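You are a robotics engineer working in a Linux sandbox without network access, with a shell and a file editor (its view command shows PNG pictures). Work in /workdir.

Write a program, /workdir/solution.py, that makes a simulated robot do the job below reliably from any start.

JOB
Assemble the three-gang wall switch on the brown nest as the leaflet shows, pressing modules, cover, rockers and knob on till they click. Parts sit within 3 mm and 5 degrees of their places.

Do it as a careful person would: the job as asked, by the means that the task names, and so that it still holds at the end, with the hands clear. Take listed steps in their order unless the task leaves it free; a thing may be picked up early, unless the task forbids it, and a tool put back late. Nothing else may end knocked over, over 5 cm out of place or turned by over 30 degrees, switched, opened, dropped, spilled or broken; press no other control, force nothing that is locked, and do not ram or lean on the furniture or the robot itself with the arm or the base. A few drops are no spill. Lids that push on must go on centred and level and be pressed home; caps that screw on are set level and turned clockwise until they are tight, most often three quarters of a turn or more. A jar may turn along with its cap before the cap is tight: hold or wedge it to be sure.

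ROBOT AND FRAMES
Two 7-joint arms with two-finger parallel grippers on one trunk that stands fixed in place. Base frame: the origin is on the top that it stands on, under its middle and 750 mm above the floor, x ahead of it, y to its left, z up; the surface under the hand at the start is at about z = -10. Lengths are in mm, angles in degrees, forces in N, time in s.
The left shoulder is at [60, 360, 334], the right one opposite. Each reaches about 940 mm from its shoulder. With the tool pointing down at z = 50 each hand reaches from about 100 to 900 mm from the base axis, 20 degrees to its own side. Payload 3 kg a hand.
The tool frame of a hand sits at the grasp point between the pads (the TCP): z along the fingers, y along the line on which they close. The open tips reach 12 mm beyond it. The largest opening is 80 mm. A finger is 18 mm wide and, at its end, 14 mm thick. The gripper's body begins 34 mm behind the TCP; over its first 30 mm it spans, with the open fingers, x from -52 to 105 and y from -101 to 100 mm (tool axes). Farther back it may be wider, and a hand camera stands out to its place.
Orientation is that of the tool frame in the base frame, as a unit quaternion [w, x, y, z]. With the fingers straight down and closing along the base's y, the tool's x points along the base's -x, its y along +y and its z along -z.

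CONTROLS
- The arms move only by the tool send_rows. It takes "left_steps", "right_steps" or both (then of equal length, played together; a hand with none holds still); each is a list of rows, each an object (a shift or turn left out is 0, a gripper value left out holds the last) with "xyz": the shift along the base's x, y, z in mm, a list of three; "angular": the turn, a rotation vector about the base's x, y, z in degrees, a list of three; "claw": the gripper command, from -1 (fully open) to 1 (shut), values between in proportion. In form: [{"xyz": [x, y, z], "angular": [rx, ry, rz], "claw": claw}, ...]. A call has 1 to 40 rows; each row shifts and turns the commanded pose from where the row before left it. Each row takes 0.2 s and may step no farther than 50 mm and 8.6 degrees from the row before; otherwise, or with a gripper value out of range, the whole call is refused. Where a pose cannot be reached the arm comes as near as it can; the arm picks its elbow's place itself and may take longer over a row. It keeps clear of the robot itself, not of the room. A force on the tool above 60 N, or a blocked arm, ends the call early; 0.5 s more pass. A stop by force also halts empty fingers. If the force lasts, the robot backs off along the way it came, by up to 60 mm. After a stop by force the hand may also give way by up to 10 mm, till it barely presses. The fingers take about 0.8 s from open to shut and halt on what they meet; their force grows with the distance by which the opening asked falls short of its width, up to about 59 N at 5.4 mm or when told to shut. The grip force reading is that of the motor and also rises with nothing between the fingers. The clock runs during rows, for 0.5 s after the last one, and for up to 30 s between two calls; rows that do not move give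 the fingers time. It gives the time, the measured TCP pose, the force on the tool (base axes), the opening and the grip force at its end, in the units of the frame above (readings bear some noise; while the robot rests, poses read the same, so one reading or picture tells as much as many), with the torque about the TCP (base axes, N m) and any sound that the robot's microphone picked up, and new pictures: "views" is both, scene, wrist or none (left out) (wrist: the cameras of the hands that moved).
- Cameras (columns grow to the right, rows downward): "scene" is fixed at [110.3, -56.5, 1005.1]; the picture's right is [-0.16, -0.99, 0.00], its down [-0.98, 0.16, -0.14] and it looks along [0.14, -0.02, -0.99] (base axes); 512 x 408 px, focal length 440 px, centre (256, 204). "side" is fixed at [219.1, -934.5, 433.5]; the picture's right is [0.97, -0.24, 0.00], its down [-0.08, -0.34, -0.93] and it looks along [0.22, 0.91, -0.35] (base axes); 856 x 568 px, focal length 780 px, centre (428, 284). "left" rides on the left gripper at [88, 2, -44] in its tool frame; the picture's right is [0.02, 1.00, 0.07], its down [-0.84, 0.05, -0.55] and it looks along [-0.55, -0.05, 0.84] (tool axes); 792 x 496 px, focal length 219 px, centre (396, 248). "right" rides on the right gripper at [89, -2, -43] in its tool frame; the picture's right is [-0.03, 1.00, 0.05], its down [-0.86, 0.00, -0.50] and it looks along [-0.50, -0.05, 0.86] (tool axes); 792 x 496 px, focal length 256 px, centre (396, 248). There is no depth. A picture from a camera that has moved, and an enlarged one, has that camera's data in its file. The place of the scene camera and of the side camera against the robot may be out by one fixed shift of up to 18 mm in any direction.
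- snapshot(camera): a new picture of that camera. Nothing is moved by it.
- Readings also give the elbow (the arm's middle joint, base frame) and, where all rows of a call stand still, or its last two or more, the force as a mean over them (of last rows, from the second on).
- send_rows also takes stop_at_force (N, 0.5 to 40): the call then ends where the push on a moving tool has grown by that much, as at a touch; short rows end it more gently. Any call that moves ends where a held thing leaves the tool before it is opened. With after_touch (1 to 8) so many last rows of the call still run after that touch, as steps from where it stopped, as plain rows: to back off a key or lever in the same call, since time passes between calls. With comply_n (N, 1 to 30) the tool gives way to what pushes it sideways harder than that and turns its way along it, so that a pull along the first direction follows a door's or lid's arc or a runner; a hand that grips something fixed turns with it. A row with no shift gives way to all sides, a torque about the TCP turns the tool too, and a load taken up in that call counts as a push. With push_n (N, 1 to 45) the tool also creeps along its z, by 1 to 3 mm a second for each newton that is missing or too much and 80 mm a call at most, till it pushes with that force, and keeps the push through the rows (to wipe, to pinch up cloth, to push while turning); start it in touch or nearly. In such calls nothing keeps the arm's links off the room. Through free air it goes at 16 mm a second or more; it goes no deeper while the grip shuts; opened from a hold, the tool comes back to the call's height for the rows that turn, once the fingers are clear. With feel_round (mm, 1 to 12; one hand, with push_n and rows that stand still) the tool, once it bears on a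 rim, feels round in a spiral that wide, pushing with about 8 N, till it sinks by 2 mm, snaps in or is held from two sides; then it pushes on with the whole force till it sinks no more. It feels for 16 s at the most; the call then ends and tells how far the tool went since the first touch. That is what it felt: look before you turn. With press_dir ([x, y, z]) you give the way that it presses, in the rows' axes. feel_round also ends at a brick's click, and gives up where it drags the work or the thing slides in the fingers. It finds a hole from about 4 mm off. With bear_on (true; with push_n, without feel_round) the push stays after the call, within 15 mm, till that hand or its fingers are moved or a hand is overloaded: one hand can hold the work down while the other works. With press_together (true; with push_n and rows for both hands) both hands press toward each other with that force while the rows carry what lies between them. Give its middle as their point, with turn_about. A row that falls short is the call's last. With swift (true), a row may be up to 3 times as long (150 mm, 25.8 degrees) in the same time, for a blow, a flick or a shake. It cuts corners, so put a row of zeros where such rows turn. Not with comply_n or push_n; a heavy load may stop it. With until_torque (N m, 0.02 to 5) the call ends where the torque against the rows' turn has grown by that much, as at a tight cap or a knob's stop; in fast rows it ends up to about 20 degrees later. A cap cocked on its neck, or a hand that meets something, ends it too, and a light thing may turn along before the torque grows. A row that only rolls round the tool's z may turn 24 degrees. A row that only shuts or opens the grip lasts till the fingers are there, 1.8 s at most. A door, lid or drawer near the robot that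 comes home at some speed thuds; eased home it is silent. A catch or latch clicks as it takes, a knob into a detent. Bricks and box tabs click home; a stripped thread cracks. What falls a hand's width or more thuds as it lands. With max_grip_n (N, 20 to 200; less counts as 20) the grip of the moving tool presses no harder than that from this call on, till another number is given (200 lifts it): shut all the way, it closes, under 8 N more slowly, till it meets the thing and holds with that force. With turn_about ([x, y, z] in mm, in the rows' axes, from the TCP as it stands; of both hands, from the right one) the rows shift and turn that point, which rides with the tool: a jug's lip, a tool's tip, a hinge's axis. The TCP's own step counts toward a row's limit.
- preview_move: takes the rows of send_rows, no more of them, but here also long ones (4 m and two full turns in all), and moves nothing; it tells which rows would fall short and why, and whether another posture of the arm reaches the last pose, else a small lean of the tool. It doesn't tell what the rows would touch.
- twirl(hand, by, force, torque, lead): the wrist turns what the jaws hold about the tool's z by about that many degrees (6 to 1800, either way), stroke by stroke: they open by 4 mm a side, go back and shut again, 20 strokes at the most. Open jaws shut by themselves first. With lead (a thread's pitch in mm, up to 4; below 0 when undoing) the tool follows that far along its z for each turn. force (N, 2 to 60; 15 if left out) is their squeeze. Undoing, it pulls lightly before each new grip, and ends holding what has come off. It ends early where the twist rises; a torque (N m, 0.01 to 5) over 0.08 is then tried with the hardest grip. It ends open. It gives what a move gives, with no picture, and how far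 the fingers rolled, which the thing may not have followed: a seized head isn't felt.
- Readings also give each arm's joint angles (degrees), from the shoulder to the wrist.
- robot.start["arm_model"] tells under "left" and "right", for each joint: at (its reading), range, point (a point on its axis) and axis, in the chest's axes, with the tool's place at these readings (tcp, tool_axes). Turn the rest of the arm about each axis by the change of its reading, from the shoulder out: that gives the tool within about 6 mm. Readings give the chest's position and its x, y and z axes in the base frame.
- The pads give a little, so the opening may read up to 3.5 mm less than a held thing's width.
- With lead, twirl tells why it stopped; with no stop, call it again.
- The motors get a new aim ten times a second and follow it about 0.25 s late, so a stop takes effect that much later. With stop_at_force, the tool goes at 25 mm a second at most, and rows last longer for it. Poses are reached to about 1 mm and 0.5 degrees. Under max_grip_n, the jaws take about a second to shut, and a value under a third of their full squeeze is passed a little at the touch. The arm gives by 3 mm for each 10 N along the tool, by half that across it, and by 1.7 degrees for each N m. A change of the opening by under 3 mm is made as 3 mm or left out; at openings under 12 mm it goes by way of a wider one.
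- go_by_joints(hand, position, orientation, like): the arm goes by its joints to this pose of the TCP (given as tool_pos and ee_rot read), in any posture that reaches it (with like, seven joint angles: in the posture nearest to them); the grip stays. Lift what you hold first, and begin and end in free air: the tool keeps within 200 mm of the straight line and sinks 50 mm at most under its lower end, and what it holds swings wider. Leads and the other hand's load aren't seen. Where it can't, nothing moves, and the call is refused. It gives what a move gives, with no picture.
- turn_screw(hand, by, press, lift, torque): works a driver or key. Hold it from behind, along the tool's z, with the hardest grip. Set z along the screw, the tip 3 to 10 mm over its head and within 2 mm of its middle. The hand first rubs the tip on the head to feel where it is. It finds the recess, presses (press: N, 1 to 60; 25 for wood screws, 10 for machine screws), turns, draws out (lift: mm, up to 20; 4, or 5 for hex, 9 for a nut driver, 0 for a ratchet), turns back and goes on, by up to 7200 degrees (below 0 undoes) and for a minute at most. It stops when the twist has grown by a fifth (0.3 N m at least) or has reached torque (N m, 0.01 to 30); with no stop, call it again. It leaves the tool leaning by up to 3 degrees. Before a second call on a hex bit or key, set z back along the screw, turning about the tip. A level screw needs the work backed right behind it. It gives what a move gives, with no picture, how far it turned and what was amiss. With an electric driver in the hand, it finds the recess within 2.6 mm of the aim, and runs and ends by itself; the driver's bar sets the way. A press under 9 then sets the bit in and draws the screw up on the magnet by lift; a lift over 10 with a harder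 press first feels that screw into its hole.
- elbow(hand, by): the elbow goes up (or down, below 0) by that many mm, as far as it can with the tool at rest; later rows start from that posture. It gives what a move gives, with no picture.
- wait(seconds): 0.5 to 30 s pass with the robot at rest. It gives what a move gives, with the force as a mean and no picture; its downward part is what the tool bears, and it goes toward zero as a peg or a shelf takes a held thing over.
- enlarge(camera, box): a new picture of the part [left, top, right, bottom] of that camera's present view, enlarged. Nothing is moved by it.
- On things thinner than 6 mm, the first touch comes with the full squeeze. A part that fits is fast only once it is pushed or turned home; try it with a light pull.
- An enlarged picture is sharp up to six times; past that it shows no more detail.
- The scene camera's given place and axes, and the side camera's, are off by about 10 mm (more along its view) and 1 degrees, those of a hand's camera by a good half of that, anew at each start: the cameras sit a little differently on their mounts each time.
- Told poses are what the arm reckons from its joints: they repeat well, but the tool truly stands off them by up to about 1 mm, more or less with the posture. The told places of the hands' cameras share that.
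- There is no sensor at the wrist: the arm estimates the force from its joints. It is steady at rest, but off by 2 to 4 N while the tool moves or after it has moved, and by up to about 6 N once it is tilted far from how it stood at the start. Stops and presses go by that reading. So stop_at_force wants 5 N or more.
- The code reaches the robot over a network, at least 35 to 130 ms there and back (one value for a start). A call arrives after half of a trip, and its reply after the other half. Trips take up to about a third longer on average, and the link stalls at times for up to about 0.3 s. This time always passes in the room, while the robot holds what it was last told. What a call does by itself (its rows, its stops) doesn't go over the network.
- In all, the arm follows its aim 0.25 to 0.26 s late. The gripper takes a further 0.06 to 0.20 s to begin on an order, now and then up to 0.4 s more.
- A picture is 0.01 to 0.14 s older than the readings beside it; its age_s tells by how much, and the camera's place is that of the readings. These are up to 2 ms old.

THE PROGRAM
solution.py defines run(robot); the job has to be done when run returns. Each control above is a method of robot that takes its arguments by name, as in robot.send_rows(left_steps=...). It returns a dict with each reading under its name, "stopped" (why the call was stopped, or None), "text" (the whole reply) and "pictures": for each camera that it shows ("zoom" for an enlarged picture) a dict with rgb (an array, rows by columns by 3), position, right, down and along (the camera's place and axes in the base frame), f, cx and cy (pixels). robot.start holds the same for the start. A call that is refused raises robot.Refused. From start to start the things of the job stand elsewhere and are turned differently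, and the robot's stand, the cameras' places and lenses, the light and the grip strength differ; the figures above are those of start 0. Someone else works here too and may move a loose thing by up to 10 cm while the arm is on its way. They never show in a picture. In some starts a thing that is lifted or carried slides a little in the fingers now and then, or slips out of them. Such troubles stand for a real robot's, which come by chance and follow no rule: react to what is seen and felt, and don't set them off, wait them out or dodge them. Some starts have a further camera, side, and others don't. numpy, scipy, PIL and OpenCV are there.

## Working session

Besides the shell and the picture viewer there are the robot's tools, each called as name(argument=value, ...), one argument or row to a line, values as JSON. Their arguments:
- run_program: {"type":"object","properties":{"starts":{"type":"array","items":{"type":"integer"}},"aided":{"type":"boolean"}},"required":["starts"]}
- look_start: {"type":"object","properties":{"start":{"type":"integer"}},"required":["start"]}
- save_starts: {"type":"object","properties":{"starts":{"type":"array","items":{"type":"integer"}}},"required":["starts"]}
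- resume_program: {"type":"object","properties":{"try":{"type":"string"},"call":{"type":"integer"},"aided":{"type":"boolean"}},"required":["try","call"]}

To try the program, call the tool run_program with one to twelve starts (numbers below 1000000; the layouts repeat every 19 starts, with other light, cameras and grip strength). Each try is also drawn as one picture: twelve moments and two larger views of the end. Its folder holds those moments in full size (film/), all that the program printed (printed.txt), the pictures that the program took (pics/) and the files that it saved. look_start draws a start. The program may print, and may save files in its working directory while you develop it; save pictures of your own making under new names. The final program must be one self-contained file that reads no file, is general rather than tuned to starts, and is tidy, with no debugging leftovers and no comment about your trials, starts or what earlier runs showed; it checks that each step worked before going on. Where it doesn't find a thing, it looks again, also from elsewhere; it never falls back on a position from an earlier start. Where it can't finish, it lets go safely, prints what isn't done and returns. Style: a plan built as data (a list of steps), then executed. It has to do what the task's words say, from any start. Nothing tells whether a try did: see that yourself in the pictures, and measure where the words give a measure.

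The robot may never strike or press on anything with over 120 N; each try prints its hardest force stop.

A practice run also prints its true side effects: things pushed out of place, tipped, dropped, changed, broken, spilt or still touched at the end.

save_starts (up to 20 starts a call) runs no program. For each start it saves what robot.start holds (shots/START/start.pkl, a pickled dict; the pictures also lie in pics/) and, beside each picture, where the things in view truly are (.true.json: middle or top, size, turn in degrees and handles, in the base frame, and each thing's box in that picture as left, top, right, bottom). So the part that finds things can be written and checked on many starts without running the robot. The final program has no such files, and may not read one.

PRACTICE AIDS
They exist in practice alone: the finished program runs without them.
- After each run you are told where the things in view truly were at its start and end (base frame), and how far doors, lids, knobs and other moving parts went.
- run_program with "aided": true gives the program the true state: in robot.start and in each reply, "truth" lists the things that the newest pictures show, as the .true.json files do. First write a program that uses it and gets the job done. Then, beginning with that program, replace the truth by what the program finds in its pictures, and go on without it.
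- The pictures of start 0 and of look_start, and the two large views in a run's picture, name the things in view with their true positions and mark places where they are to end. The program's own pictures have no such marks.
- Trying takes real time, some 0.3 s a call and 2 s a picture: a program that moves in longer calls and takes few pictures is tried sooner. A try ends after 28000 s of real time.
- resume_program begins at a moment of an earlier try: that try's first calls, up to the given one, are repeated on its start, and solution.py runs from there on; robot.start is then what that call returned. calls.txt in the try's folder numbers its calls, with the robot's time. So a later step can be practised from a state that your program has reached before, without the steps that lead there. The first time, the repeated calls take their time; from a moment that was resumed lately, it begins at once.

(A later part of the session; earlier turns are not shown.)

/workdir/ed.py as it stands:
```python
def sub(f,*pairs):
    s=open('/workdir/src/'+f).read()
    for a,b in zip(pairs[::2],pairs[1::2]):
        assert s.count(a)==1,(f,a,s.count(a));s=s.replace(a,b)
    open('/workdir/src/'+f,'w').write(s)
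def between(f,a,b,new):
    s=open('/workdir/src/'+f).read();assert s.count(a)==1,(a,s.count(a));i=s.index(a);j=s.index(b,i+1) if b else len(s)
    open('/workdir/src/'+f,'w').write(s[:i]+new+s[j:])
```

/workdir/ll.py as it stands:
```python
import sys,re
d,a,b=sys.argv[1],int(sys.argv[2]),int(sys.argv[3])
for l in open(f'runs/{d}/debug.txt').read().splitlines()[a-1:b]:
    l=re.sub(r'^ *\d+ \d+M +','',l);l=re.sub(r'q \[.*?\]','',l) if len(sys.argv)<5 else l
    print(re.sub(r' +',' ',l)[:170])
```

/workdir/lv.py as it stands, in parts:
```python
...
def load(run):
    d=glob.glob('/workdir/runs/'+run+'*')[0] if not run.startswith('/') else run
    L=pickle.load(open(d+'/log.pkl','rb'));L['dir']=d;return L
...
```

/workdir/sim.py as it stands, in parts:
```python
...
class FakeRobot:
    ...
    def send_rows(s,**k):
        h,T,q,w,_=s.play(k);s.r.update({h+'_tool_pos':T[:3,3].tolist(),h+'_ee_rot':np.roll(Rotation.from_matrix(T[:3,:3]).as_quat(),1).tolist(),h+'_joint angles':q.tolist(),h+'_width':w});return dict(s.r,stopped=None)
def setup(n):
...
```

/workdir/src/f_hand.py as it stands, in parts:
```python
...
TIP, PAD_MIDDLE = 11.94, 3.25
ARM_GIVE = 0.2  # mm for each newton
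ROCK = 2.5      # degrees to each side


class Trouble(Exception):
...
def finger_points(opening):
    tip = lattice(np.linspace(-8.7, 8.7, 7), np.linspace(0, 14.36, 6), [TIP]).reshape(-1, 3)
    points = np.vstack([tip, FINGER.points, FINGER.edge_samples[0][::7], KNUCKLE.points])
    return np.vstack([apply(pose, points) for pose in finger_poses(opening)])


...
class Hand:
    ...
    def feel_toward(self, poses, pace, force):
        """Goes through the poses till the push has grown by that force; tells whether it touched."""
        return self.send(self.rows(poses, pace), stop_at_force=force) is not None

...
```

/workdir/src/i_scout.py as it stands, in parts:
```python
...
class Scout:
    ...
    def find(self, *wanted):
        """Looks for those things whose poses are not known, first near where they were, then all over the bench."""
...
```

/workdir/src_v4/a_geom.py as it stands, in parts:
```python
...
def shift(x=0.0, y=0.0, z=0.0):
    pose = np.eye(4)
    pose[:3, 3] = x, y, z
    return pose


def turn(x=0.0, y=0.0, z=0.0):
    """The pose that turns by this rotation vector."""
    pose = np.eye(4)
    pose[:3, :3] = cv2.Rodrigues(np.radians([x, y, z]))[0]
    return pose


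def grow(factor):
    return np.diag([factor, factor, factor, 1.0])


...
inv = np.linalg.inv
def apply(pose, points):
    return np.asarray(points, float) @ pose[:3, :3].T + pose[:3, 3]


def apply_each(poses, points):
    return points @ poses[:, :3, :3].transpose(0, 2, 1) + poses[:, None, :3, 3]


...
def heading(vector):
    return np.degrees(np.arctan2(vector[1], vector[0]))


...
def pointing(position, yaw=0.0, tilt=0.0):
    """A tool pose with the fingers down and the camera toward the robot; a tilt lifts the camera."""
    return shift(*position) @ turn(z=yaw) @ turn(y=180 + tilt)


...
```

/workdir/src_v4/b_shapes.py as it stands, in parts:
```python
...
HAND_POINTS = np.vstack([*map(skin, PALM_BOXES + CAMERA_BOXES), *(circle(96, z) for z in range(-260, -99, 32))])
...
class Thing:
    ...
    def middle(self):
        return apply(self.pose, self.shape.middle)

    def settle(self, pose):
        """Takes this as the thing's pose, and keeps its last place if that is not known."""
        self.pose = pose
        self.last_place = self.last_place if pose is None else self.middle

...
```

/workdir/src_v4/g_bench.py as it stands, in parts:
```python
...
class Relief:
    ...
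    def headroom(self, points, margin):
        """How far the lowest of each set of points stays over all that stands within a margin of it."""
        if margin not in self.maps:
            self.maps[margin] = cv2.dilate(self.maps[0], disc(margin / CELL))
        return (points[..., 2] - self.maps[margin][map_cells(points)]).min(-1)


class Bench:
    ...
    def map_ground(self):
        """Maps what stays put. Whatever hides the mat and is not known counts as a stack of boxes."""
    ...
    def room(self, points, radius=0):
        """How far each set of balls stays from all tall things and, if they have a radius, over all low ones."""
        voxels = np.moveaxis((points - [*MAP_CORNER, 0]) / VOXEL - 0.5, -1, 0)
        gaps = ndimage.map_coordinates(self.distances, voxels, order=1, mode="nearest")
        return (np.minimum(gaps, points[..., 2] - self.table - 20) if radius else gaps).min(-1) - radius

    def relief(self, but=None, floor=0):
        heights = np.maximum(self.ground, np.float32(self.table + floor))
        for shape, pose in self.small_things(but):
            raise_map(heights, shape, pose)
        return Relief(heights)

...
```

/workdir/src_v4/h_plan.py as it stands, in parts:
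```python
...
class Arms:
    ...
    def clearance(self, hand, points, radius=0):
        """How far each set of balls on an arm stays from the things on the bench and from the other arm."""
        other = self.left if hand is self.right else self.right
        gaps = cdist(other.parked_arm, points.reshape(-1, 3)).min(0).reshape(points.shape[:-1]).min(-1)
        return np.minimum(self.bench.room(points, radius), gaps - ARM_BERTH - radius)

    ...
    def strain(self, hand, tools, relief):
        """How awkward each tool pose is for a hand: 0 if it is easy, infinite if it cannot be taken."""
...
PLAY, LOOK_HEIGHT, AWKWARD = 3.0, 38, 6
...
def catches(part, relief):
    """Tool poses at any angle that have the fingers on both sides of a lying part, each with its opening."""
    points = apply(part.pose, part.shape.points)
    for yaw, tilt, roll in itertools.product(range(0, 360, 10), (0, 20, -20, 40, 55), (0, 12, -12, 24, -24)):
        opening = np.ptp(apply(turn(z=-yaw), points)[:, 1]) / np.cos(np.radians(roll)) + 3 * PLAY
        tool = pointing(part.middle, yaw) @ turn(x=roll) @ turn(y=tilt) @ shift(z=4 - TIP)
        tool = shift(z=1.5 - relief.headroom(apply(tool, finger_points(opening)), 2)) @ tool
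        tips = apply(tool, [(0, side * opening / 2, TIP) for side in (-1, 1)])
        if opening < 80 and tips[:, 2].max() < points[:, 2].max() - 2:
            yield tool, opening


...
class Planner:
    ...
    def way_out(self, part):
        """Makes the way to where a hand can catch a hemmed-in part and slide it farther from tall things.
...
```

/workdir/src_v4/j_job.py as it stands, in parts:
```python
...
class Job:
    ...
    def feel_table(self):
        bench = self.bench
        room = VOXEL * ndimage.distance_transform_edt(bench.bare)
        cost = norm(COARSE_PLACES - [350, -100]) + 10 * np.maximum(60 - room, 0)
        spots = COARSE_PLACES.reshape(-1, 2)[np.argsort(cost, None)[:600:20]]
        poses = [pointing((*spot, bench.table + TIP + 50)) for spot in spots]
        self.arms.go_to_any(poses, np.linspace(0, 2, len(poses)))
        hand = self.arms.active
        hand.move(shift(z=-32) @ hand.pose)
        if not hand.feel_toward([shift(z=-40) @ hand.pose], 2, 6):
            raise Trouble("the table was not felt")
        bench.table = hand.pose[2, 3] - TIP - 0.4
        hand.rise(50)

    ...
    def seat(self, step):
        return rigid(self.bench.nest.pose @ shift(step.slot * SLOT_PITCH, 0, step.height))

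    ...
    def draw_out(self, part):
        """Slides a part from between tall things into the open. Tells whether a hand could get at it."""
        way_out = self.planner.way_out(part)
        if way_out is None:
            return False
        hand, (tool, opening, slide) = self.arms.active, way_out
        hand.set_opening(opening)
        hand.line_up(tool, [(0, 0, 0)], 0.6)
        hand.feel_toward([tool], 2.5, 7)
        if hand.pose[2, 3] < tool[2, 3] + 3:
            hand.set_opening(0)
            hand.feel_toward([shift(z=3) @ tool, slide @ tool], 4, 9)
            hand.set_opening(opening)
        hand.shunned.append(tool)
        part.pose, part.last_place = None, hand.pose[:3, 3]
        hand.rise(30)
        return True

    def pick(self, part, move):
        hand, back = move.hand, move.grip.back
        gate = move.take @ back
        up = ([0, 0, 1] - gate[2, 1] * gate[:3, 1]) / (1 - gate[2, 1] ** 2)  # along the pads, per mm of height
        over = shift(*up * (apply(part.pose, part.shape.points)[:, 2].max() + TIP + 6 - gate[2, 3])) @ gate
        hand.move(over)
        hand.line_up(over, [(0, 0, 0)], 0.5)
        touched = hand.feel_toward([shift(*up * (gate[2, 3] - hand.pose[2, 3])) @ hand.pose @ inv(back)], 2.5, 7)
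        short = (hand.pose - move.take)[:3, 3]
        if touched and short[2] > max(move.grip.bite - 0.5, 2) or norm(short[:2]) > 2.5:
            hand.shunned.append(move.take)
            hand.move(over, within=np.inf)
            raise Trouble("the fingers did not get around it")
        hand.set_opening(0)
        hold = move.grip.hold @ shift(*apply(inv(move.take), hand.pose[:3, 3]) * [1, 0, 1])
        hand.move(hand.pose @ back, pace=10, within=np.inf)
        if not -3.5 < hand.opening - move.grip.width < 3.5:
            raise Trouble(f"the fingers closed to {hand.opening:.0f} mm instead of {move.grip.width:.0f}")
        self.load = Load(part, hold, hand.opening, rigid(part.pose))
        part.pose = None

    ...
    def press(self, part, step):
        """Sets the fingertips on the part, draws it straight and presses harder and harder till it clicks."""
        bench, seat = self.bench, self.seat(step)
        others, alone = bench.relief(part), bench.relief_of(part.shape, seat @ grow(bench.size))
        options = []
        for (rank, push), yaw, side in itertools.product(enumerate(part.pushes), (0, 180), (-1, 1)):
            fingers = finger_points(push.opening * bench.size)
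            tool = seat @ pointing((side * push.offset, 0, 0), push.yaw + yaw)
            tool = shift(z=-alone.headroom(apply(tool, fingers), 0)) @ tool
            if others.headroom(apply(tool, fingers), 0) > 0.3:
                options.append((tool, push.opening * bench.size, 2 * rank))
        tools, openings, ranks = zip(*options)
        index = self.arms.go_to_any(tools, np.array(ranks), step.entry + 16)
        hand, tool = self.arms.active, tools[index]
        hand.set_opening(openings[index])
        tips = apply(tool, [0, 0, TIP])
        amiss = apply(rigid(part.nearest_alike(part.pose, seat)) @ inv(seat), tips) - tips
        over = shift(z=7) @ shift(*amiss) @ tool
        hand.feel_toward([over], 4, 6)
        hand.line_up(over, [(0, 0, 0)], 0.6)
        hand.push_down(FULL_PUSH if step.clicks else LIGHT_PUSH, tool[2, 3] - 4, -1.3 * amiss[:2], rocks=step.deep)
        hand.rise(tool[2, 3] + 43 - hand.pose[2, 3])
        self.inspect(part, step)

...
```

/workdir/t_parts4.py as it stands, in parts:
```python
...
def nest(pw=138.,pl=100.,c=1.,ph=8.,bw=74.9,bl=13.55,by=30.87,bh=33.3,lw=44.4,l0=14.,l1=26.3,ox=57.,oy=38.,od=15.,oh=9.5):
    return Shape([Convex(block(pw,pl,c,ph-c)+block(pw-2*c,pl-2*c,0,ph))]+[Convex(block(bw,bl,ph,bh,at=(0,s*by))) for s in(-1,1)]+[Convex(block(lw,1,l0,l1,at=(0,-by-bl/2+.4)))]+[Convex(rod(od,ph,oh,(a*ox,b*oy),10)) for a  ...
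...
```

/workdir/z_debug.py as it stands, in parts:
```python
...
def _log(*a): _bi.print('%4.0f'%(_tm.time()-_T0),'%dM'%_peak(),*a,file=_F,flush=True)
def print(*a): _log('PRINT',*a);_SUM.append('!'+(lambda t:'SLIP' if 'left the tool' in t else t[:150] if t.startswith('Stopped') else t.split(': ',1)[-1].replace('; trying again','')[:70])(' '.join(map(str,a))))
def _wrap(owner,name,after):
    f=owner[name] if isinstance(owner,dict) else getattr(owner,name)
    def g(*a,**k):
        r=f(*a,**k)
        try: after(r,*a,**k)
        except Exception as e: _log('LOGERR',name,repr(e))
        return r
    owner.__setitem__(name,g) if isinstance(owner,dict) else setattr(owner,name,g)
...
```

run_program(
  starts=[760004,760005,760006,760010,760013,760017,760018],
)

```text
start 760004: the program ran to its end; ended at 895 s after 672 calls; force stops 1, the hardest at 60 N; side effects: none; picture: runs/118_start760004/film.png
truly, at the start (base frame, mm): grid frame middle [267.0, 53.0, 14.0], turned -85.0 degrees; light switch module middle [86.0, -87.0, 10.0], turned -115.0 degrees; dimmer module middle [365.0, -9.0, 10.0], turned 1.0 degrees; heater switch module middle [379.0, -259.0, 10.0], turned 87.0 degrees; cover frame middle [387.0, 90.0, 4.0], turned 50.0 degrees; white rocker middle [434.0, -110.0, 4.0], turned -143.0 degrees; red rocker middle [178.0, -157.0, 4.0], turned 137.0 degrees; dimmer knob middle [299.0, -391.0, 6.0], turned 168.0 degrees; boxed wall switch middle [701.0, -418.0, 90.0], turned -140.0 degrees; boxed wall switch middle [702.0, -420.0, 54.0], turned -143.0 degrees; boxed wall switch middle [703.0, -422.0, 17.0], turned -146.0 degrees; switch leaflet middle [629.0, -59.0, 132.0], turned -90.0 degrees; switch bench bin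 middle [561.0, 278.0, 29.0], turned -140.0 degrees
truly, at the end (base frame, mm): grid frame middle [342.0, -111.0, 35.0], turned -85.0 degrees; light switch module middle [340.0, -88.0, 33.0], turned 95.0 degrees; dimmer module middle [343.0, -111.0, 38.0], turned 95.0 degrees; heater switch module middle [344.0, -133.0, 33.0], turned -85.0 degrees; cover frame middle [342.0, -111.0, 39.0], turned 95.0 degrees; white rocker middle [340.0, -88.0, 47.0], turned -85.0 degrees; red rocker middle [344.0, -133.0, 46.0], turned 95.0 degrees; dimmer knob middle [343.0, -111.0, 54.0], turned 172.0 degrees
ldh wkr noswingx2 nogo table -1.2 size 0.981 grid:R dimm:R~ dimm:R snap4 heat:R snap5 ligh:L~ ligh:R snap7 cove:R snap10 red :L snap1 whit:L snap1 knob:L snap27 371MB | 789 s

start 760005: the program ran to its end; ended at 754 s after 565 calls; force stops 0; side effects: none; picture: runs/118_start760005/film.png
truly, at the start (base frame, mm): grid frame middle [282.0, 128.0, 14.0], turned -90.0 degrees; light switch module middle [359.0, -324.0, 9.0], turned -70.0 degrees; dimmer module middle [280.0, -135.0, 10.0], turned -158.0 degrees; heater switch module middle [233.0, -88.0, 9.0], turned -67.0 degrees; cover frame middle [469.0, 213.0, 4.0], turned 101.0 degrees; white rocker middle [464.0, -257.0, 3.0], turned 154.0 degrees; red rocker middle [450.0, -333.0, 3.0], turned 133.0 degrees; dimmer knob middle [494.0, -111.0, 6.0], turned -156.0 degrees; boxed wall switch middle [665.0, -467.0, 97.0], turned -72.0 degrees; switch leaflet middle [628.0, -110.0, 137.0], turned -91.0 degrees; switch bench bin middle [626.0, 302.0, 29.0], turned -65.0 degrees; boxed wall switch middle [666.0, -466.0, 58.0], turned -75.0 degrees; boxed wall switch middle [668.0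, -466.0, 19.0], turned -78.0 degrees
truly, at the end (base frame, mm): grid frame middle [343.0, -42.0, 34.0], turned -90.0 degrees; light switch module middle [343.0, -21.0, 32.0], turned 90.0 degrees; dimmer module middle [343.0, -42.0, 37.0], turned 90.0 degrees; heater switch module middle [343.0, -64.0, 32.0], turned -90.0 degrees; cover frame middle [343.0, -42.0, 38.0], turned 90.0 degrees; white rocker middle [343.0, -21.0, 45.0], turned -90.0 degrees; red rocker middle [343.0, -64.0, 45.0], turned 90.0 degrees; dimmer knob middle [343.0, -42.0, 53.0], turned -157.0 degrees
ldh wkr table -1.1 size 0.960 grid:R dimm:R~ dimm:R snap6 heat:L snap11 ligh:R snap8 cove:R snap4 red :R snap23 whit:R snap18 knob:R snap8 357MB | 738 s

start 760006: the program ran to its end; ended at 1044 s after 779 calls; force stops 0; side effects: none; picture: runs/118_start760006/film.png
truly, at the start (base frame, mm): grid frame middle [207.0, 181.0, 5.0], turned -84.0 degrees; light switch module middle [180.0, -111.0, 1.0], turned -88.0 degrees; dimmer module middle [395.0, -204.0, 1.0], turned -23.0 degrees; heater switch module middle [249.0, -358.0, 1.0], turned 154.0 degrees; cover frame middle [356.0, 150.0, -4.0], turned -169.0 degrees; white rocker middle [307.0, -265.0, -5.0], turned 148.0 degrees; red rocker middle [79.0, -187.0, -5.0], turned 9.0 degrees; dimmer knob middle [172.0, 18.0, -3.0], turned -74.0 degrees; switch leaflet middle [557.0, -55.0, 125.0], turned -93.0 degrees; boxed wall switch middle [602.0, -418.0, 85.0], turned -112.0 degrees; boxed wall switch middle [604.0, -419.0, 47.0], turned -115.0 degrees; boxed wall switch middle [606.0, -419.0, 9.0], turned -118.0 degrees; switch bench bin middle [606.0, 342.0, 20.0], turned -100.0 degrees;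 strip bench bin middle [850.0, -376.0, 20.0], turned 106.0 degrees; strip leaflet middle [875.0, -44.0, 125.0], turned 93.0 degrees
truly, at the end (base frame, mm): grid frame middle [275.0, 5.0, 26.0], turned -90.0 degrees; light switch module middle [275.0, 27.0, 24.0], turned 90.0 degrees; dimmer module middle [275.0, 5.0, 30.0], turned 90.0 degrees; heater switch module middle [275.0, -18.0, 24.0], turned 90.0 degrees; cover frame middle [275.0, 5.0, 30.0], turned -90.0 degrees; white rocker middle [275.0, 27.0, 38.0], turned 90.0 degrees; red rocker middle [275.0, -18.0, 38.0], turned 90.0 degrees; dimmer knob middle [275.0, 5.0, 46.0], turned -15.0 degrees
ldh wkr table -10.1 size 1.000 grid:R dimm:R snap16 nogo heat:R snap20 !it is not where it was noswing nogo ligh:L nogo !there is no way to carry it ligh:L~ ligh:R snap23 cove:R snap29 red :L~ red :L snap38 whit:L snap46 knob:L snap24 353MB | 1012 s

start 760010: the program ran to its end; ended at 942 s after 663 calls; force stops 0; side effects: none; picture: runs/118_start760010/film.png
truly, at the start (base frame, mm): grid frame middle [261.0, 87.0, 8.0], turned -92.0 degrees; heater switch module middle [406.0, -258.0, 4.0], turned -28.0 degrees; dimmer module middle [288.0, -179.0, 4.0], turned 41.0 degrees; light switch module middle [241.0, -71.0, 4.0], turned 96.0 degrees; cover frame middle [168.0, 20.0, -1.0], turned -130.0 degrees; white rocker middle [366.0, -421.0, -2.0], turned 62.0 degrees; red rocker middle [290.0, -350.0, -2.0], turned -8.0 degrees; dimmer knob middle [121.0, -151.0, 0.0], turned -142.0 degrees; switch leaflet middle [568.0, -142.0, 132.0], turned -96.0 degrees; boxed wall switch middle [642.0, -512.0, 90.0], turned -148.0 degrees; boxed wall switch middle [643.0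, -514.0, 51.0], turned -151.0 degrees; boxed wall switch middle [644.0, -515.0, 13.0], turned -154.0 degrees; switch bench bin middle [600.0, 278.0, 24.0], turned -89.0 degrees
truly, at the end (base frame, mm): grid frame middle [314.0, -85.0, 29.0], turned -92.0 degrees; heater switch module middle [315.0, -63.0, 27.0], turned 87.0 degrees; dimmer module middle [314.0, -85.0, 32.0], turned 87.0 degrees; light switch module middle [313.0, -107.0, 27.0], turned -92.0 degrees; cover frame middle [314.0, -85.0, 33.0], turned -92.0 degrees; white rocker middle [315.0, -63.0, 40.0], turned 87.0 degrees; red rocker middle [313.0, -107.0, 41.0], turned -92.0 degrees; dimmer knob middle [314.0, -85.0, 48.0], turned -138.0 degrees
hdl wkr table -6.3 size 0.953 grid:R nogo dimm:R~ dimm:R snap20 ligh:R~ !SLIP ligh:R~ ligh:L snap17 heat:R snap18 cove:R snap39 red :L snap3 whit:R snap7 knob:L snap33 353MB | 836 s

start 760013: the program ran to its end; ended at 911 s after 672 calls; force stops 0; side effects: none; picture: runs/118_start760013/film.png
truly, at the start (base frame, mm): grid frame middle [286.0, 156.0, 10.0], turned -90.0 degrees; light switch module middle [372.0, -311.0, 6.0], turned -39.0 degrees; dimmer module middle [240.0, -113.0, 7.0], turned 45.0 degrees; heater switch module middle [149.0, 141.0, 6.0], turned -162.0 degrees; cover frame middle [427.0, 142.0, 1.0], turned -102.0 degrees; white rocker middle [397.0, -179.0, 0.0], turned 108.0 degrees; red rocker middle [184.0, -13.0, 0.0], turned -34.0 degrees; dimmer knob middle [249.0, -264.0, 3.0], turned 102.0 degrees; switch bench bin middle [590.0, 381.0, 26.0], turned -109.0 degrees; boxed wall switch middle [645.0, -346.0, 86.0], turned -72.0 degrees; boxed wall switch middle [647.0, -346.0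, 50.0], turned -75.0 degrees; switch leaflet middle [639.0, 44.0, 119.0], turned -94.0 degrees; boxed wall switch middle [649.0, -345.0, 14.0], turned -78.0 degrees; switch bench bin middle [648.0, 585.0, 26.0], turned -77.0 degrees
truly, at the end (base frame, mm): grid frame middle [346.0, -15.0, 31.0], turned -90.0 degrees; light switch module middle [346.0, 8.0, 29.0], turned 90.0 degrees; dimmer module middle [346.0, -15.0, 35.0], turned -90.0 degrees; heater switch module middle [346.0, -37.0, 29.0], turned -90.0 degrees; cover frame middle [346.0, -15.0, 35.0], turned -90.0 degrees; white rocker middle [346.0, 8.0, 43.0], turned 90.0 degrees; red rocker middle [346.0, -37.0, 43.0], turned -90.0 degrees; dimmer knob middle [346.0, -15.0, 51.0], turned 132.0 degrees
ldh wkr table -3.7 size 0.974 grid:R !it is not where it was dimm:L snap17 nogox2 !it is not where it was heat:R snap13 ligh:R snap15 cove:R snap38 red :R snap6 noswingx2 nogo noswingx2 nogo whit:L snap5 knob:L snap23 342MB | 887 s

start 760017: the program ran to its end; ended at 783 s after 610 calls; force stops 0; side effects: none; picture: runs/118_start760017/film.png
truly, at the start (base frame, mm): grid frame middle [286.0, 111.0, 10.0], turned -83.0 degrees; light switch module middle [365.0, 130.0, 6.0], turned -55.0 degrees; dimmer module middle [286.0, -187.0, 6.0], turned 53.0 degrees; heater switch module middle [432.0, -192.0, 6.0], turned 160.0 degrees; cover frame middle [420.0, 245.0, 1.0], turned 153.0 degrees; white rocker middle [525.0, -59.0, 0.0], turned -12.0 degrees; red rocker middle [460.0, -34.0, 0.0], turned 139.0 degrees; dimmer knob middle [525.0, -216.0, 3.0], turned -172.0 degrees; switch leaflet middle [654.0, -61.0, 121.0], turned -90.0 degrees; boxed wall switch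 middle [670.0, -354.0, 90.0], turned -117.0 degrees; boxed wall switch middle [672.0, -355.0, 53.0], turned -120.0 degrees; boxed wall switch middle [674.0, -356.0, 15.0], turned -123.0 degrees; switch bench bin middle [645.0, 392.0, 26.0], turned -92.0 degrees
truly, at the end (base frame, mm): grid frame middle [365.0, -51.0, 30.0], turned -83.0 degrees; light switch module middle [363.0, -30.0, 28.0], turned 97.0 degrees; dimmer module middle [366.0, -51.0, 33.0], turned -83.0 degrees; heater switch module middle [368.0, -73.0, 28.0], turned -83.0 degrees; cover frame middle [365.0, -51.0, 34.0], turned 97.0 degrees; white rocker middle [363.0, -30.0, 42.0], turned 97.0 degrees; red rocker middle [368.0, -73.0, 42.0], turned 97.0 degrees; dimmer knob middle [366.0, -51.0, 49.0], turned -160.0 degrees
ldh wkr table -3.9 size 0.941 grid:R dimm:L !SLIP nogox3 dimm:L snap10 heat:L snap5 ligh:R snap12 cove:R snap10 red :R snap25 whit:R snap22 knob:R snap35 356MB | 685 s

start 760018: the program ran to its end; ended at 816 s after 604 calls; force stops 0; side effects: none; picture: runs/118_start760018/film.png
truly, at the start (base frame, mm): grid frame middle [281.0, 49.0, 5.0], turned -90.0 degrees; light switch module middle [324.0, -378.0, 1.0], turned 157.0 degrees; dimmer module middle [458.0, -177.0, 1.0], turned -32.0 degrees; heater switch module middle [333.0, -246.0, 1.0], turned -55.0 degrees; cover frame middle [417.0, 107.0, -4.0], turned -7.0 degrees; white rocker middle [145.0, -155.0, -5.0], turned -143.0 degrees; red rocker middle [219.0, -107.0, -5.0], turned -178.0 degrees; dimmer knob middle [440.0, -253.0, -3.0], turned 93.0 degrees; switch leaflet middle [616.0, -176.0, 128.0], turned -93.0 degrees; switch bench bin middle [603.0, 285.0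, 20.0], turned -34.0 degrees; boxed wall switch middle [642.0, -521.0, 90.0], turned -34.0 degrees; boxed wall switch middle [643.0, -519.0, 50.0], turned -37.0 degrees; boxed wall switch middle [644.0, -517.0, 10.0], turned -40.0 degrees; switch bench bin middle [672.0, 488.0, 20.0], turned -84.0 degrees
truly, at the end (base frame, mm): grid frame middle [341.0, -121.0, 26.0], turned -90.0 degrees; light switch module middle [342.0, -99.0, 25.0], turned 90.0 degrees; dimmer module middle [342.0, -121.0, 29.0], turned 90.0 degrees; heater switch module middle [342.0, -144.0, 24.0], turned -90.0 degrees; cover frame middle [341.0, -121.0, 30.0], turned -90.0 degrees; white rocker middle [342.0, -100.0, 38.0], turned -90.0 degrees; red rocker middle [342.0, -144.0, 37.0], turned -90.0 degrees; dimmer knob middle [342.0, -122.0, 45.0], turned 93.0 degrees
ldh wkr table -9.7 size 0.972 grid:R dimm:R~ dimm:R snap17 heat:R snap18 !it is not where it was ligh:R snap16 cove:R snap34 red :L snap24 whit:L snap12 knob:L snap4 357MB | 789 s
```

```bash
cd /workdir && n=$(grep -n "STOP.*60\b.*N\|STOP.*force" runs/118_start760004/debug.txt | grep -v stop_at_force | head -1 | cut -d: -f1); echo $n; python3 ll.py 118_start760004 $((n-12)) $((n+5)) | cut -c1-165; for f in runs/11[678]_*/debug.txt; do grep "STOP" $f | grep -v "stop_at_force.*push\|left the tool" | sed 's/.*STOP//' | cut -c1-70 | sed 's/[0-9.]\+//g'; done | sort | uniq -c
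```

```text
      2  stopped in row  (left hand): the force on the tool changed by as mu
      1  stopped in row  (left hand): the force on the tool changed by as muc
     12  stopped in row  (right hand): the force on the tool changed by as m
      9  stopped in row  (right hand): the force on the tool changed by as mu
      1  stopped in row  (right hand): the force on the tool passed its limit
```

```bash
cd /workdir && n=$(grep -n "passed its limit" runs/118_start760004/debug.txt | head -1 | cut -d: -f1); echo $n; python3 ll.py 118_start760004 $((n-8)) $((n+5)) | cut -c1-165; grep -h -B1 TABLE runs/11[678]_*/debug.txt | grep STOP | sed 's/.*F \[/[/' | cut -c1-62
```

```text
72
send r 9 t52 [381.3, 59.9, 380.5] F [2.9, -0.5, 1.1] w 30.6 
fit#54 v10 leaflet q0.72 [ 1.7 2.3 0. 0. 0. -0.2 8.5]
fit#55 v10 leaflet q0.76 [ 1.4 -2.5 0. 0. 0. -0.4 3.3]
fit#56 v10 leaflet q0.77 [ 1.5 -2.5 0. 0. 0. -0.3 -3.4]
go_b r 0 t55 [465.4, -65.7, 201.5] F [1.4, 1.1, 1.7] w 30.6 
go_b r 0 t57 [436.6, -210.9, 87.9] F [1.9, 1.0, 0.5] w 30.6 
send r 3 t58 [437.2, -211.2, 51.9] F [2.2, 1.5, -0.8] w 30.6 
send r 2 t59 [437.3, -211.2, 19.8] F [2.4, 0.4, 0.0] w 30.6 
send r 21 {'stop_at_force': 6} t61 [437.7, -210.8, 11.1] F [2.4, 0.3, 0.6] w 30.6 STOP stopped in row 8 (right hand): the force on the tool passed its limit at 60 N 
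send r 3 t62 [436.9, -211.1, 60.8] F [1.4, 0.8, -0.8] w 30.6 
TABLE -1.2399999999999998
send r 2 t64 [438.1, -211.0, 79.4] F [2.6, 0.8, -1.0] w 30.6 
go_b r 0 t65 [511.4, -129.4, 192.5] F [1.6, 0.7, -1.7] w 30.6 
go_b r 0 t66 [533.6, -57.9, 340.0] F [1.4, 1.1, -1.2] w 30.6 
```

```bash
cd /workdir && grep -h "changed by" runs/118_start760005/debug.txt | head -2 | cut -c1-260; sed -n 1,60p runs/118_start760004/calls.txt | awk '$2>56 && $2<63'; cat > solution.py <<'EOF'
import numpy as np
def run(robot):
    g=np.random.default_rng(0);z=robot.start['right_tool_pos'][2];first=True
    for pace in (1,2):
        out=[]
        for k in range(14):
            r=robot.send_rows(right_steps=[{'xyz':[0,0,17+g.uniform(0,4)-z]},{}])
            r=robot.send_rows(right_steps=[{'xyz':[0,0,-pace]}]*int(14/pace),stop_at_force=6 if first else 25)
            z=r['right_tool_pos'][2]
            if first: print(r['stopped']);first=False
            out.append('%.0f%s'%(r['right_ft_force'][2],'!' if 'limit' in str(r['stopped']) else '' if r['stopped'] else '-'))
        print(pace,*out)
    robot.send_rows(right_steps=[{'xyz':[0,0,40]}])
EOF
```

```text
 108 313M     send r 21 {'stop_at_force': 6} t60 [461.1, -170.7, 11.2] F [0.4, 0.9, -0.6] w 30.9 q [ 26  26  -1 145   2  10  24]  STOP stopped in row 7 (right hand): the force on the tool changed by as much as was asked; the commanded pose now lies on the
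 423 357M     send l 11 {'stop_at_force': 7} t348 [230.3, -80.6, 13.2] F [-0.5, 0.5, 0.8] w 52.0 q [ 69  29   0 146   0  -6   2]  STOP stopped in row 11 (left hand): the force on the tool changed by as much as was asked; the commanded pose now lies on the
23 56.7 s go_by_joints
24 56.8 s preview_move
25 58.0 s send_rows
26 59.1 s send_rows
27 61.2 s send_rows
28 62.4 s send_rows
```

```bash
cd /workdir && python3 - <<'EOF'
from ed import *
sub('f_hand.py','''ROCK = 2.5      # degrees to each side
''','''ROCK = 2.5      # degrees to each side
CREEP = 1.2     # mm for each row where the fingertips may meet something hard
''')
sub('j_job.py','hand.feel_toward([shift(z=-40) @ hand.pose], 2, 6)','hand.feel_toward([shift(z=-40) @ hand.pose], CREEP, 6)',
'hand.feel_toward([tool], 2.5, 7)','hand.feel_toward([tool], CREEP, 7)',
'@ hand.pose @ inv(back)], 2.5, 7)','@ hand.pose @ inv(back)], CREEP, 7)',
'''        hand.feel_toward([over], 4, 6)
''','''        hand.feel_toward([over], CREEP, 6)
''')
EOF
cat src/*.py > solution.py; cp solution.py final_v4.py; awk 'length>120' solution.py; python3 -m pyflakes solution.py 2>&1 | head; sed -n 1,32p solution.py; grep -n "#" solution.py | grep -v "# ---" | sed 's/.*# /# /' | cut -c1-110 | tr '\n' ';' | cut -c1-3500; echo; grep -n "open(\|pickle\|truth\|print(" solution.py; tail -c 200 solution.py
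```

```text
python3.13: No module named pyflakes
"""Assembles the three-gang wall switch on its nest, as the leaflet shows.

Lengths are in mm, angles in degrees, forces in N. A pose is a 4 x 4 matrix.
"""
import itertools
from contextlib import suppress
from dataclasses import dataclass, replace
from functools import cache, cached_property

import cv2
import numpy as np
from scipy import ndimage
from scipy.spatial import ConvexHull
from scipy.spatial.distance import cdist
from scipy.spatial.transform import Rotation

# ----------------------------------------------------------------------------------------------
# Poses and solids
# ----------------------------------------------------------------------------------------------


def shift(x=0.0, y=0.0, z=0.0):
    pose = np.eye(4)
    pose[:3, 3] = x, y, z
    return pose


def turn(x=0.0, y=0.0, z=0.0):
    """The pose that turns by this rotation vector."""
    pose = np.eye(4)
    pose[:3, :3] = cv2.Rodrigues(np.radians([x, y, z]))[0]
    return pose
# Poses and solids;# What the things look like, at their nominal size;# Seen from the nest's label, x points to the right, y away and z up.;# how far the fingers come in along their length, for places with no room overhead;# the colours by which it is spotted;# the turns about its x and y with which it can lie;# how far over its seat it may be let go;# its symmetry about z; 1 if it has to keep facing the robot;# steep leans from which it still falls upright when it is set down;# how far over the table it may be laid out;# how far a first fit may shift, turn and grow it;# None while it is not known where it lies;# Fitting shapes to pictures;# each takes much memory;# Finding things by their colours;# The palest and the deepest tint of each colour, and its range of lightness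 against the mat's.;# colours that have to show once they make up this share of a shape;# The arms' joints;# how far one arm keeps from the other one's middle line;# The hands and their cameras;# mm for each newton;# degrees to each side;# mm for each row where the fingertips may meet something hard;# with the shoulder joint's end;# tool poses that did not work out;# the postures from which the arm has swung;# What is known of the bench;# the relief has tall things only up to this height;# how high a part reaches that has come to lie somewhere unnoticed;# where both hands work at ease;# upright capsules: place, low end, high end and radius;# where the mat or a small thing has been seen;# Ways through free air;# Choosing grips and moves;# tall things nearer to a part than this may be in the hand's way;# a part that is set down with more lean than this falls toward the hand;# the tool's pose in the part's frame;# how far the fingertips reach below the middle of the faces;# the shift of the tool to where it comes straight down;# the tool's pose where it grips;# the part's pose where it is put;# Looking for things, and reading the leaflet;# grades of how well edges and colours match;# the camera's distance for a close look, one from the side and a search;# how far a fit may shift, turn and grow;# Where the leaflet draws the three slots, left to right: the modules' tops and fronts in its;# third panel, and the finished switch from above.;# it may not stand out against the nest;# The job;# a part that stops this far over its seat has not found its opening;# -1 is left, 1 is right;# of the part's seat over the nest's foot;# how far over its seat the part begins to engage;# how far it may lean and still go home under a push;# whether it goes on with one edge first;# whether it slides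 a long way through the grid;# the tool's pose in the held part's frame;# where the part lay;# along the pads, per mm of height;# it pivots in a grip across its width;

1991:                    print(f"The {part.name} sits in its place, but no click was heard.")
2002:                print(f"{part.name}: {trouble}; trying again")
2253:        print(f"Stopped because {trouble}. Not fitted: {', '.join(left)}.")
thing.seated]
        print(f"Stopped because {trouble}. Not fitted: {', '.join(left)}.")
        with suppress(Trouble):
            job.let_go()
    with suppress(Trouble):
        job.arms.park()
```

```bash
cd /workdir && tail -1 runs/083_start33/calls.txt; grep "judge.*dimmer.*fit#" runs/083_start33/debug.txt | tail -1 | cut -c1-150
cat > z_res2.py <<'EOF'

_run2=run
def run(robot):
    pics={}
    for side in('left','right'): pics.update(robot.snapshot(camera=side)['pictures'])
    robot.start['pictures']=pics
    _run2(robot)
_wrap(Job,'draw_out',lambda r,j,p:(_log('DRAW',r),_SUM.append('DRAW%d'%r)))
def _ft(j):
    b=j.bench;b.size=_L['size'];b.nest.settle(np.array(_L['nest']));b.stand.settle(np.array(_L['stand']))
    b.things['grid frame'].settle(j.seat(j.plan[0])@grow(b.size));j.scout.find(*b.things.values());j.plan=j.plan[:2]
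Job.find_things=_ft
EOF
python3 - <<'EOF'
import pickle
L=pickle.load(open('/workdir/runs/083_start33/log.pkl','rb'))
open('/workdir/z_res2.py','a').write('_L=%r\n'%dict(size=float(L['size']),nest=L['nest'].tolist(),stand=L['stand'].tolist()))
EOF
cat src/*.py z_debug.py z_res2.py > solution.py
```

```text
486 906.1 s send_rows
 988 348M   judge recognise dimmer module v180 0.55 fit#1484 q0.59 [ 433.2 -612.1    9.6] yaw9.3 tilt87.0 d [-0.1  1.   0.2]
```

```bash
cd /workdir; tail -4 solution.py | cut -c1-140; cat src/*.py | cmp - final_v4.py && echo "final_v4 = clean src"; ls -d runs/* | tail -2
```

```text
    b=j.bench;b.size=_L['size'];b.nest.settle(np.array(_L['nest']));b.stand.settle(np.array(_L['stand']))
    b.things['grid frame'].settle(j.seat(j.plan[0])@grow(b.size));j.scout.find(*b.things.values());j.plan=j.plan[:2]
Job.find_things=_ft
_L={'size': 0.9669817202130115, 'nest': [[-0.09844593885949021, 0.9619574025642655, 0.0, 293.6864859408257], [-0.9619574025642658, -0.098445
final_v4 = clean src
runs/118_start760017
runs/118_start760018
```

resume_program(
  try="083_start33",
  call=486,
)

```text
start 33: the program ran to its end; ended at 1920 s after 460 calls; force stops 0; side effects: none; picture: runs/119_start33/film.png
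truly, at the start (base frame, mm): grid frame middle [252.0, -121.0, 13.0], turned -96.0 degrees; light switch module middle [212.0, -237.0, 9.0], turned -31.0 degrees; dimmer module middle [365.0, -656.0, 9.0], turned -161.0 degrees; heater switch module middle [151.0, -248.0, 9.0], turned -72.0 degrees; cover frame middle [113.0, -145.0, 4.0], turned 3.0 degrees; white rocker middle [117.0, -494.0, 3.0], turned -118.0 degrees; red rocker middle [162.0, -645.0, 3.0], turned -83.0 degrees; dimmer knob middle [159.0, -398.0, 5.0], turned 67.0 degrees; switch bench bin middle [614.0, 93.0, 28.0], turned -73.0 degrees; boxed wall switch middle [528.0, -678.0, 97.0], turned -120.0 degrees; switch leaflet middle [440.0, -354.0, 128.0], turned -105.0 degrees; boxed wall switch middle [530.0, -679.0, 58.0], turned -123.0 degrees; boxed wall switch middle [531.0, -680.0, 18.0], turned -126.0 degrees
truly, at the end (base frame, mm): grid frame middle [294.0, -297.0, 34.0], turned -96.0 degrees; light switch module middle [212.0, -237.0, 9.0], turned -31.0 degrees; dimmer module middle [433.0, -613.0, 9.0], turned -171.0 degrees; heater switch module middle [151.0, -248.0, 9.0], turned -72.0 degrees; cover frame middle [113.0, -145.0, 4.0], turned 3.0 degrees; white rocker middle [117.0, -494.0, 3.0], turned -118.0 degrees; red rocker middle [162.0, -645.0, 3.0], turned -83.0 degrees; dimmer knob middle [159.0, -398.0, 5.0], turned 67.0 degrees; boxed wall switch middle [528.0, -678.0, 97.0], turned -120.0 degrees; boxed wall switch middle [530.0, -679.0, 58.0], turned -123.0 degrees; switch leaflet middle [440.0, -354.0, 128.0], turned -105.0 degrees
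ldh wkr noswing DRAW0 !no hand can grip it where it lies DRAW0 !no hand can grip it where it lies DRAW0 !no hand can grip it where it lies DRAW0 !no hand can grip it where it lies DRAW0 !no hand can grip it where it lies DRAW0 !no hand can grip it where it lies DRAW0 !no hand can grip it where it lies DRAW0 !no hand can grip it where it lies DRAW0 !no hand can grip it where it lies DRAW0 !no hand can grip it where it lies DRAW0 !no hand can grip it where it lies DRAW0 !no hand can grip it where it lies DRAW0 !no hand can grip it where it lies DRAW0 !no hand can grip it where it lies DRAW0 !no hand can grip it where it lies DRAW0 !no hand can grip it where it lies DRAW0 !no hand can grip it where it lies DRAW0 !no hand can grip it where it lies DRAW0 !no hand can grip it where it lies DRAW0 !no hand can grip it where it lies DRAW0 !no hand can grip it where it lies DRAW0 !no hand can grip | 1757 s
```

```bash
cd /workdir && cp final_v4.py solution.py && grep "FOUND dimmer\|Stopped" runs/119_start33/debug.txt | cut -c1-200; cat > t34.py <<'EOF'
from sim import *
L=pickle.load(open('runs/119_start33/log.pkl','rb'))
def real():
    job=setup(14);b=job.bench;dz=L['table']-b.table;b.table=L['table'];b.size=L['size'];b.leaflet.pose=L['leaflet'];ideal=b.ground.copy()
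    for t in [*b.things.values(),b.stand]: t.settle(shift(z=dz)@t.pose)
    b.bare=L['ground'][1::4,1::4].astype(float)<b.table+20;b.map_ground()
    f=max((f for f in L['fits'] if f['name']=='dimmer module'),key=lambda f:f['q']);part=b.things['dimmer module'];part.settle(f['pose'])
    return job,b,part,ideal
if __name__=='__main__':
    job,b,part,ideal=real();arms=job.arms;relief=b.relief(part);print(part.middle,b.room(part.middle[None]+[0,0,80]))
    C=list(catches(part,relief));print(len(C),'catches');h=arms.right
    o=[(-min(arms.clearance(h,apply(t,HAND_POINTS)[None])[0],relief.headroom(apply(t,HAND_POINTS),6)),arms.strain(h,t[None],relief)[0],heading(t[:3,1])-90,np.degrees(np.arcsin(t[2,0])),np.degrees(np.arcsin(t[2,1])),w,arms.clearance(h,apply(t,HAND_POINTS)[None])[0]) for t,w in C]
    for r in sorted(o)[:6]: print('%.1f strain %.1f yaw%.0f tilt%.0f roll%.0f w%.0f room%.0f'%r)
    im=np.dstack([(b.ground>b.table+20)*200,(ideal>b.table+20)*200,(b.relief().maps[0]>b.ground+1)*255]).astype(np.uint8)[130:460,110:440][::-1,::-1]
    cv2.imwrite('v/l.png',cv2.resize(im,None,fx=1.6,fy=1.6)[...,::-1])
EOF
OMP_NUM_THREADS=1 python3 t34.py
```

```text
1754 355M PRINT Stopped because the dimmer module could not be fitted. Not fitted: cover frame, dimmer module, heater module, light module, red rocker, knob, white rocker.
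[ 432.8  -612.98    8.82] 41.401337
205 catches
-0.4 strain inf yaw-140 tilt55 roll0 w59 room2
2.8 strain inf yaw-50 tilt20 roll12 w55 room-3
4.0 strain inf yaw-260 tilt-20 roll0 w47 room-4
4.0 strain inf yaw-260 tilt-20 roll-12 w48 room-4
4.0 strain inf yaw-260 tilt-20 roll12 w48 room-4
4.0 strain inf yaw-260 tilt-0 roll-12 w48 room-4
```

View /workdir/v/l.png

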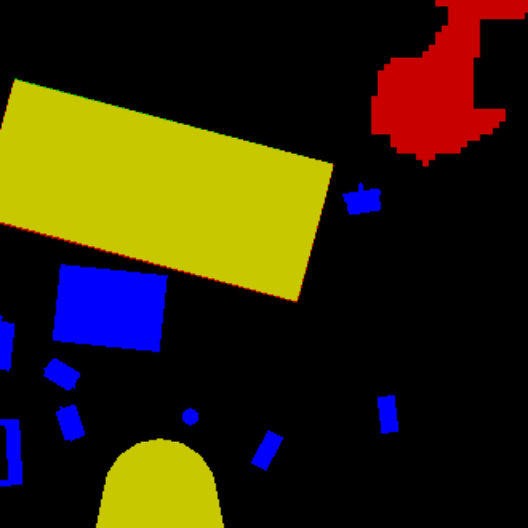

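```bash
cd /workdir && cat > t35.py <<'EOF'
from t34 import *
job,b,part,ideal=real();arms=job.arms;relief=b.relief(part);h=arms.right
points=apply(part.pose,part.shape.points);T=[];K=[];t0=time.time()
for yaw,tilt,roll,off in itertools.product(range(0,360,10),(0,20,-20,-35,40,55,65),(0,12,-12,24,-24,36,-36),(0,-1,1)):
    e=np.ptp(apply(turn(z=-yaw),points),axis=0);opening=e[1]/np.cos(np.radians(roll))+3*PLAY
    tool=pointing(part.middle,yaw)@shift(off*e[0]/3)@turn(x=roll)@turn(y=tilt)@shift(z=4-TIP)
    tool=shift(z=1.5-relief.headroom(apply(tool,finger_points(opening)),2))@tool
    tips=apply(tool,[(0,s*opening/2,TIP) for s in(-1,1)])
    if opening<80 and tips[:,2].max()<points[:,2].max()-2: T.append(tool);K.append((yaw,tilt,roll,off,round(opening)))
T=np.array(T);room=arms.clearance(h,apply_each(T,HAND_POINTS));i=np.flatnonzero(room>5);s=arms.strain(h,T[i],relief)
print(len(T),len(i),np.isfinite(s).sum(),'%.0fs'%(time.time()-t0))
for k in np.argsort(s)[:12]: print(K[i[k]],'%.1f room %.0f'%(s[k],room[i[k]]))
EOF
OMP_NUM_THREADS=1 python3 t35.py
```

```text
685 5 1 1s
(220, 40, 0, -1, 59) 1.8 room 5
(220, 55, 0, -1, 59) inf room 16
(220, 65, 0, 0, 59) inf room 9
(220, 65, 0, -1, 59) inf room 20
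(230, 65, 0, -1, 59) inf room 6
```

```bash
cd /workdir && python3 - <<'EOF'
from ed import *
sub('h_plan.py',
'''    for yaw, tilt, roll in itertools.product(range(0, 360, 10), (0, 20, -20, 40, 55), (0, 12, -12, 24, -24)):
        opening = np.ptp(apply(turn(z=-yaw), points)[:, 1]) / np.cos(np.radians(roll)) + 3 * PLAY
        tool = pointing(part.middle, yaw) @ turn(x=roll) @ turn(y=tilt) @ shift(z=4 - TIP)
''','''    for yaw, tilt, roll, share in itertools.product(range(0, 360, 10), (0, 20, -20, 35, 45, 55),
                                                    (0, 12, -12, 24, -24), (0, 0.35, -0.35)):
        length, width, _ = np.ptp(apply(turn(z=-yaw), points), axis=0)
        opening = width / np.cos(np.radians(roll)) + 3 * PLAY
        tool = pointing(part.middle, yaw) @ shift(share * length) @ turn(x=roll) @ turn(y=tilt) @ shift(z=4 - TIP)
''')
EOF
cat > t35.py <<'EOF'
from t34 import *
job,b,part,ideal=real();t0=time.time();r=job.planner.way_out(part);print(r and (r[0][:3,3],heading(r[0][:3,1])-90,r[0][2,:3],r[1],r[2][:3,3]),time.time()-t0,[len(h.shunned) for h in job.arms.hands])
EOF
OMP_NUM_THREADS=1 python3 t35.py
```

```text
(array([ 416.37, -626.77,   14.85]), np.float64(-140.0), array([ 0.71,  0.  , -0.71]), np.float64(59.275339425731204), array([-49.5, -49.5,   3. ])) 1.7341032028198242 [0, 0]
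```

```bash
cd /workdir && cat src/*.py z_debug.py z_res2.py > solution.py && echo "ROUNDS=8" >> solution.py
```

```text
(no output)
```

resume_program(
  try="083_start33",
  call=486,
)

```text
start 33: the program ran to its end; ended at 1427 s after 298 calls; force stops 0; side effects: none; picture: runs/120_start33/film.png
truly, at the start (base frame, mm): grid frame middle [252.0, -121.0, 13.0], turned -96.0 degrees; light switch module middle [212.0, -237.0, 9.0], turned -31.0 degrees; dimmer module middle [365.0, -656.0, 9.0], turned -161.0 degrees; heater switch module middle [151.0, -248.0, 9.0], turned -72.0 degrees; cover frame middle [113.0, -145.0, 4.0], turned 3.0 degrees; white rocker middle [117.0, -494.0, 3.0], turned -118.0 degrees; red rocker middle [162.0, -645.0, 3.0], turned -83.0 degrees; dimmer knob middle [159.0, -398.0, 5.0], turned 67.0 degrees; switch bench bin middle [614.0, 93.0, 28.0], turned -73.0 degrees; boxed wall switch middle [528.0, -678.0, 97.0], turned -120.0 degrees; switch leaflet middle [440.0, -354.0, 128.0], turned -105.0 degrees; boxed wall switch middle [530.0, -679.0, 58.0], turned -123.0 degrees; boxed wall switch middle [531.0, -680.0, 18.0], turned -126.0 degrees
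truly, at the end (base frame, mm): grid frame middle [294.0, -296.0, 34.0], turned -96.0 degrees; light switch module middle [212.0, -237.0, 9.0], turned -31.0 degrees; dimmer module middle [294.0, -296.0, 37.0], turned 84.0 degrees; heater switch module middle [151.0, -248.0, 9.0], turned -72.0 degrees; cover frame middle [113.0, -145.0, 4.0], turned 3.0 degrees; white rocker middle [117.0, -494.0, 3.0], turned -118.0 degrees; red rocker middle [162.0, -645.0, 3.0], turned -83.0 degrees; dimmer knob middle [159.0, -398.0, 5.0], turned 67.0 degrees; boxed wall switch middle [528.0, -678.0, 97.0], turned -120.0 degrees; boxed wall switch middle [530.0, -679.0, 58.0], turned -123.0 degrees; switch leaflet middle [440.0, -354.0, 128.0], turned -105.0 degrees
ldh wkr DRAW1 dimm:R~x2 dimm:L snap20 360MB | 562 s
```

```bash
cd /workdir && cat src/*.py > solution.py && cp solution.py final_v5.py && awk 'length>120' solution.py; grep -c "debug\|_SUM\|pickle\|truth" solution.py; python3 -c "import solution; print(solution.ROUNDS, solution.run)"; md5sum solution.py
```

```text
0
24 <function run at 0x7fd7383b8ae0>
c86c7591833698b17566b1c5863031f4  solution.py
```

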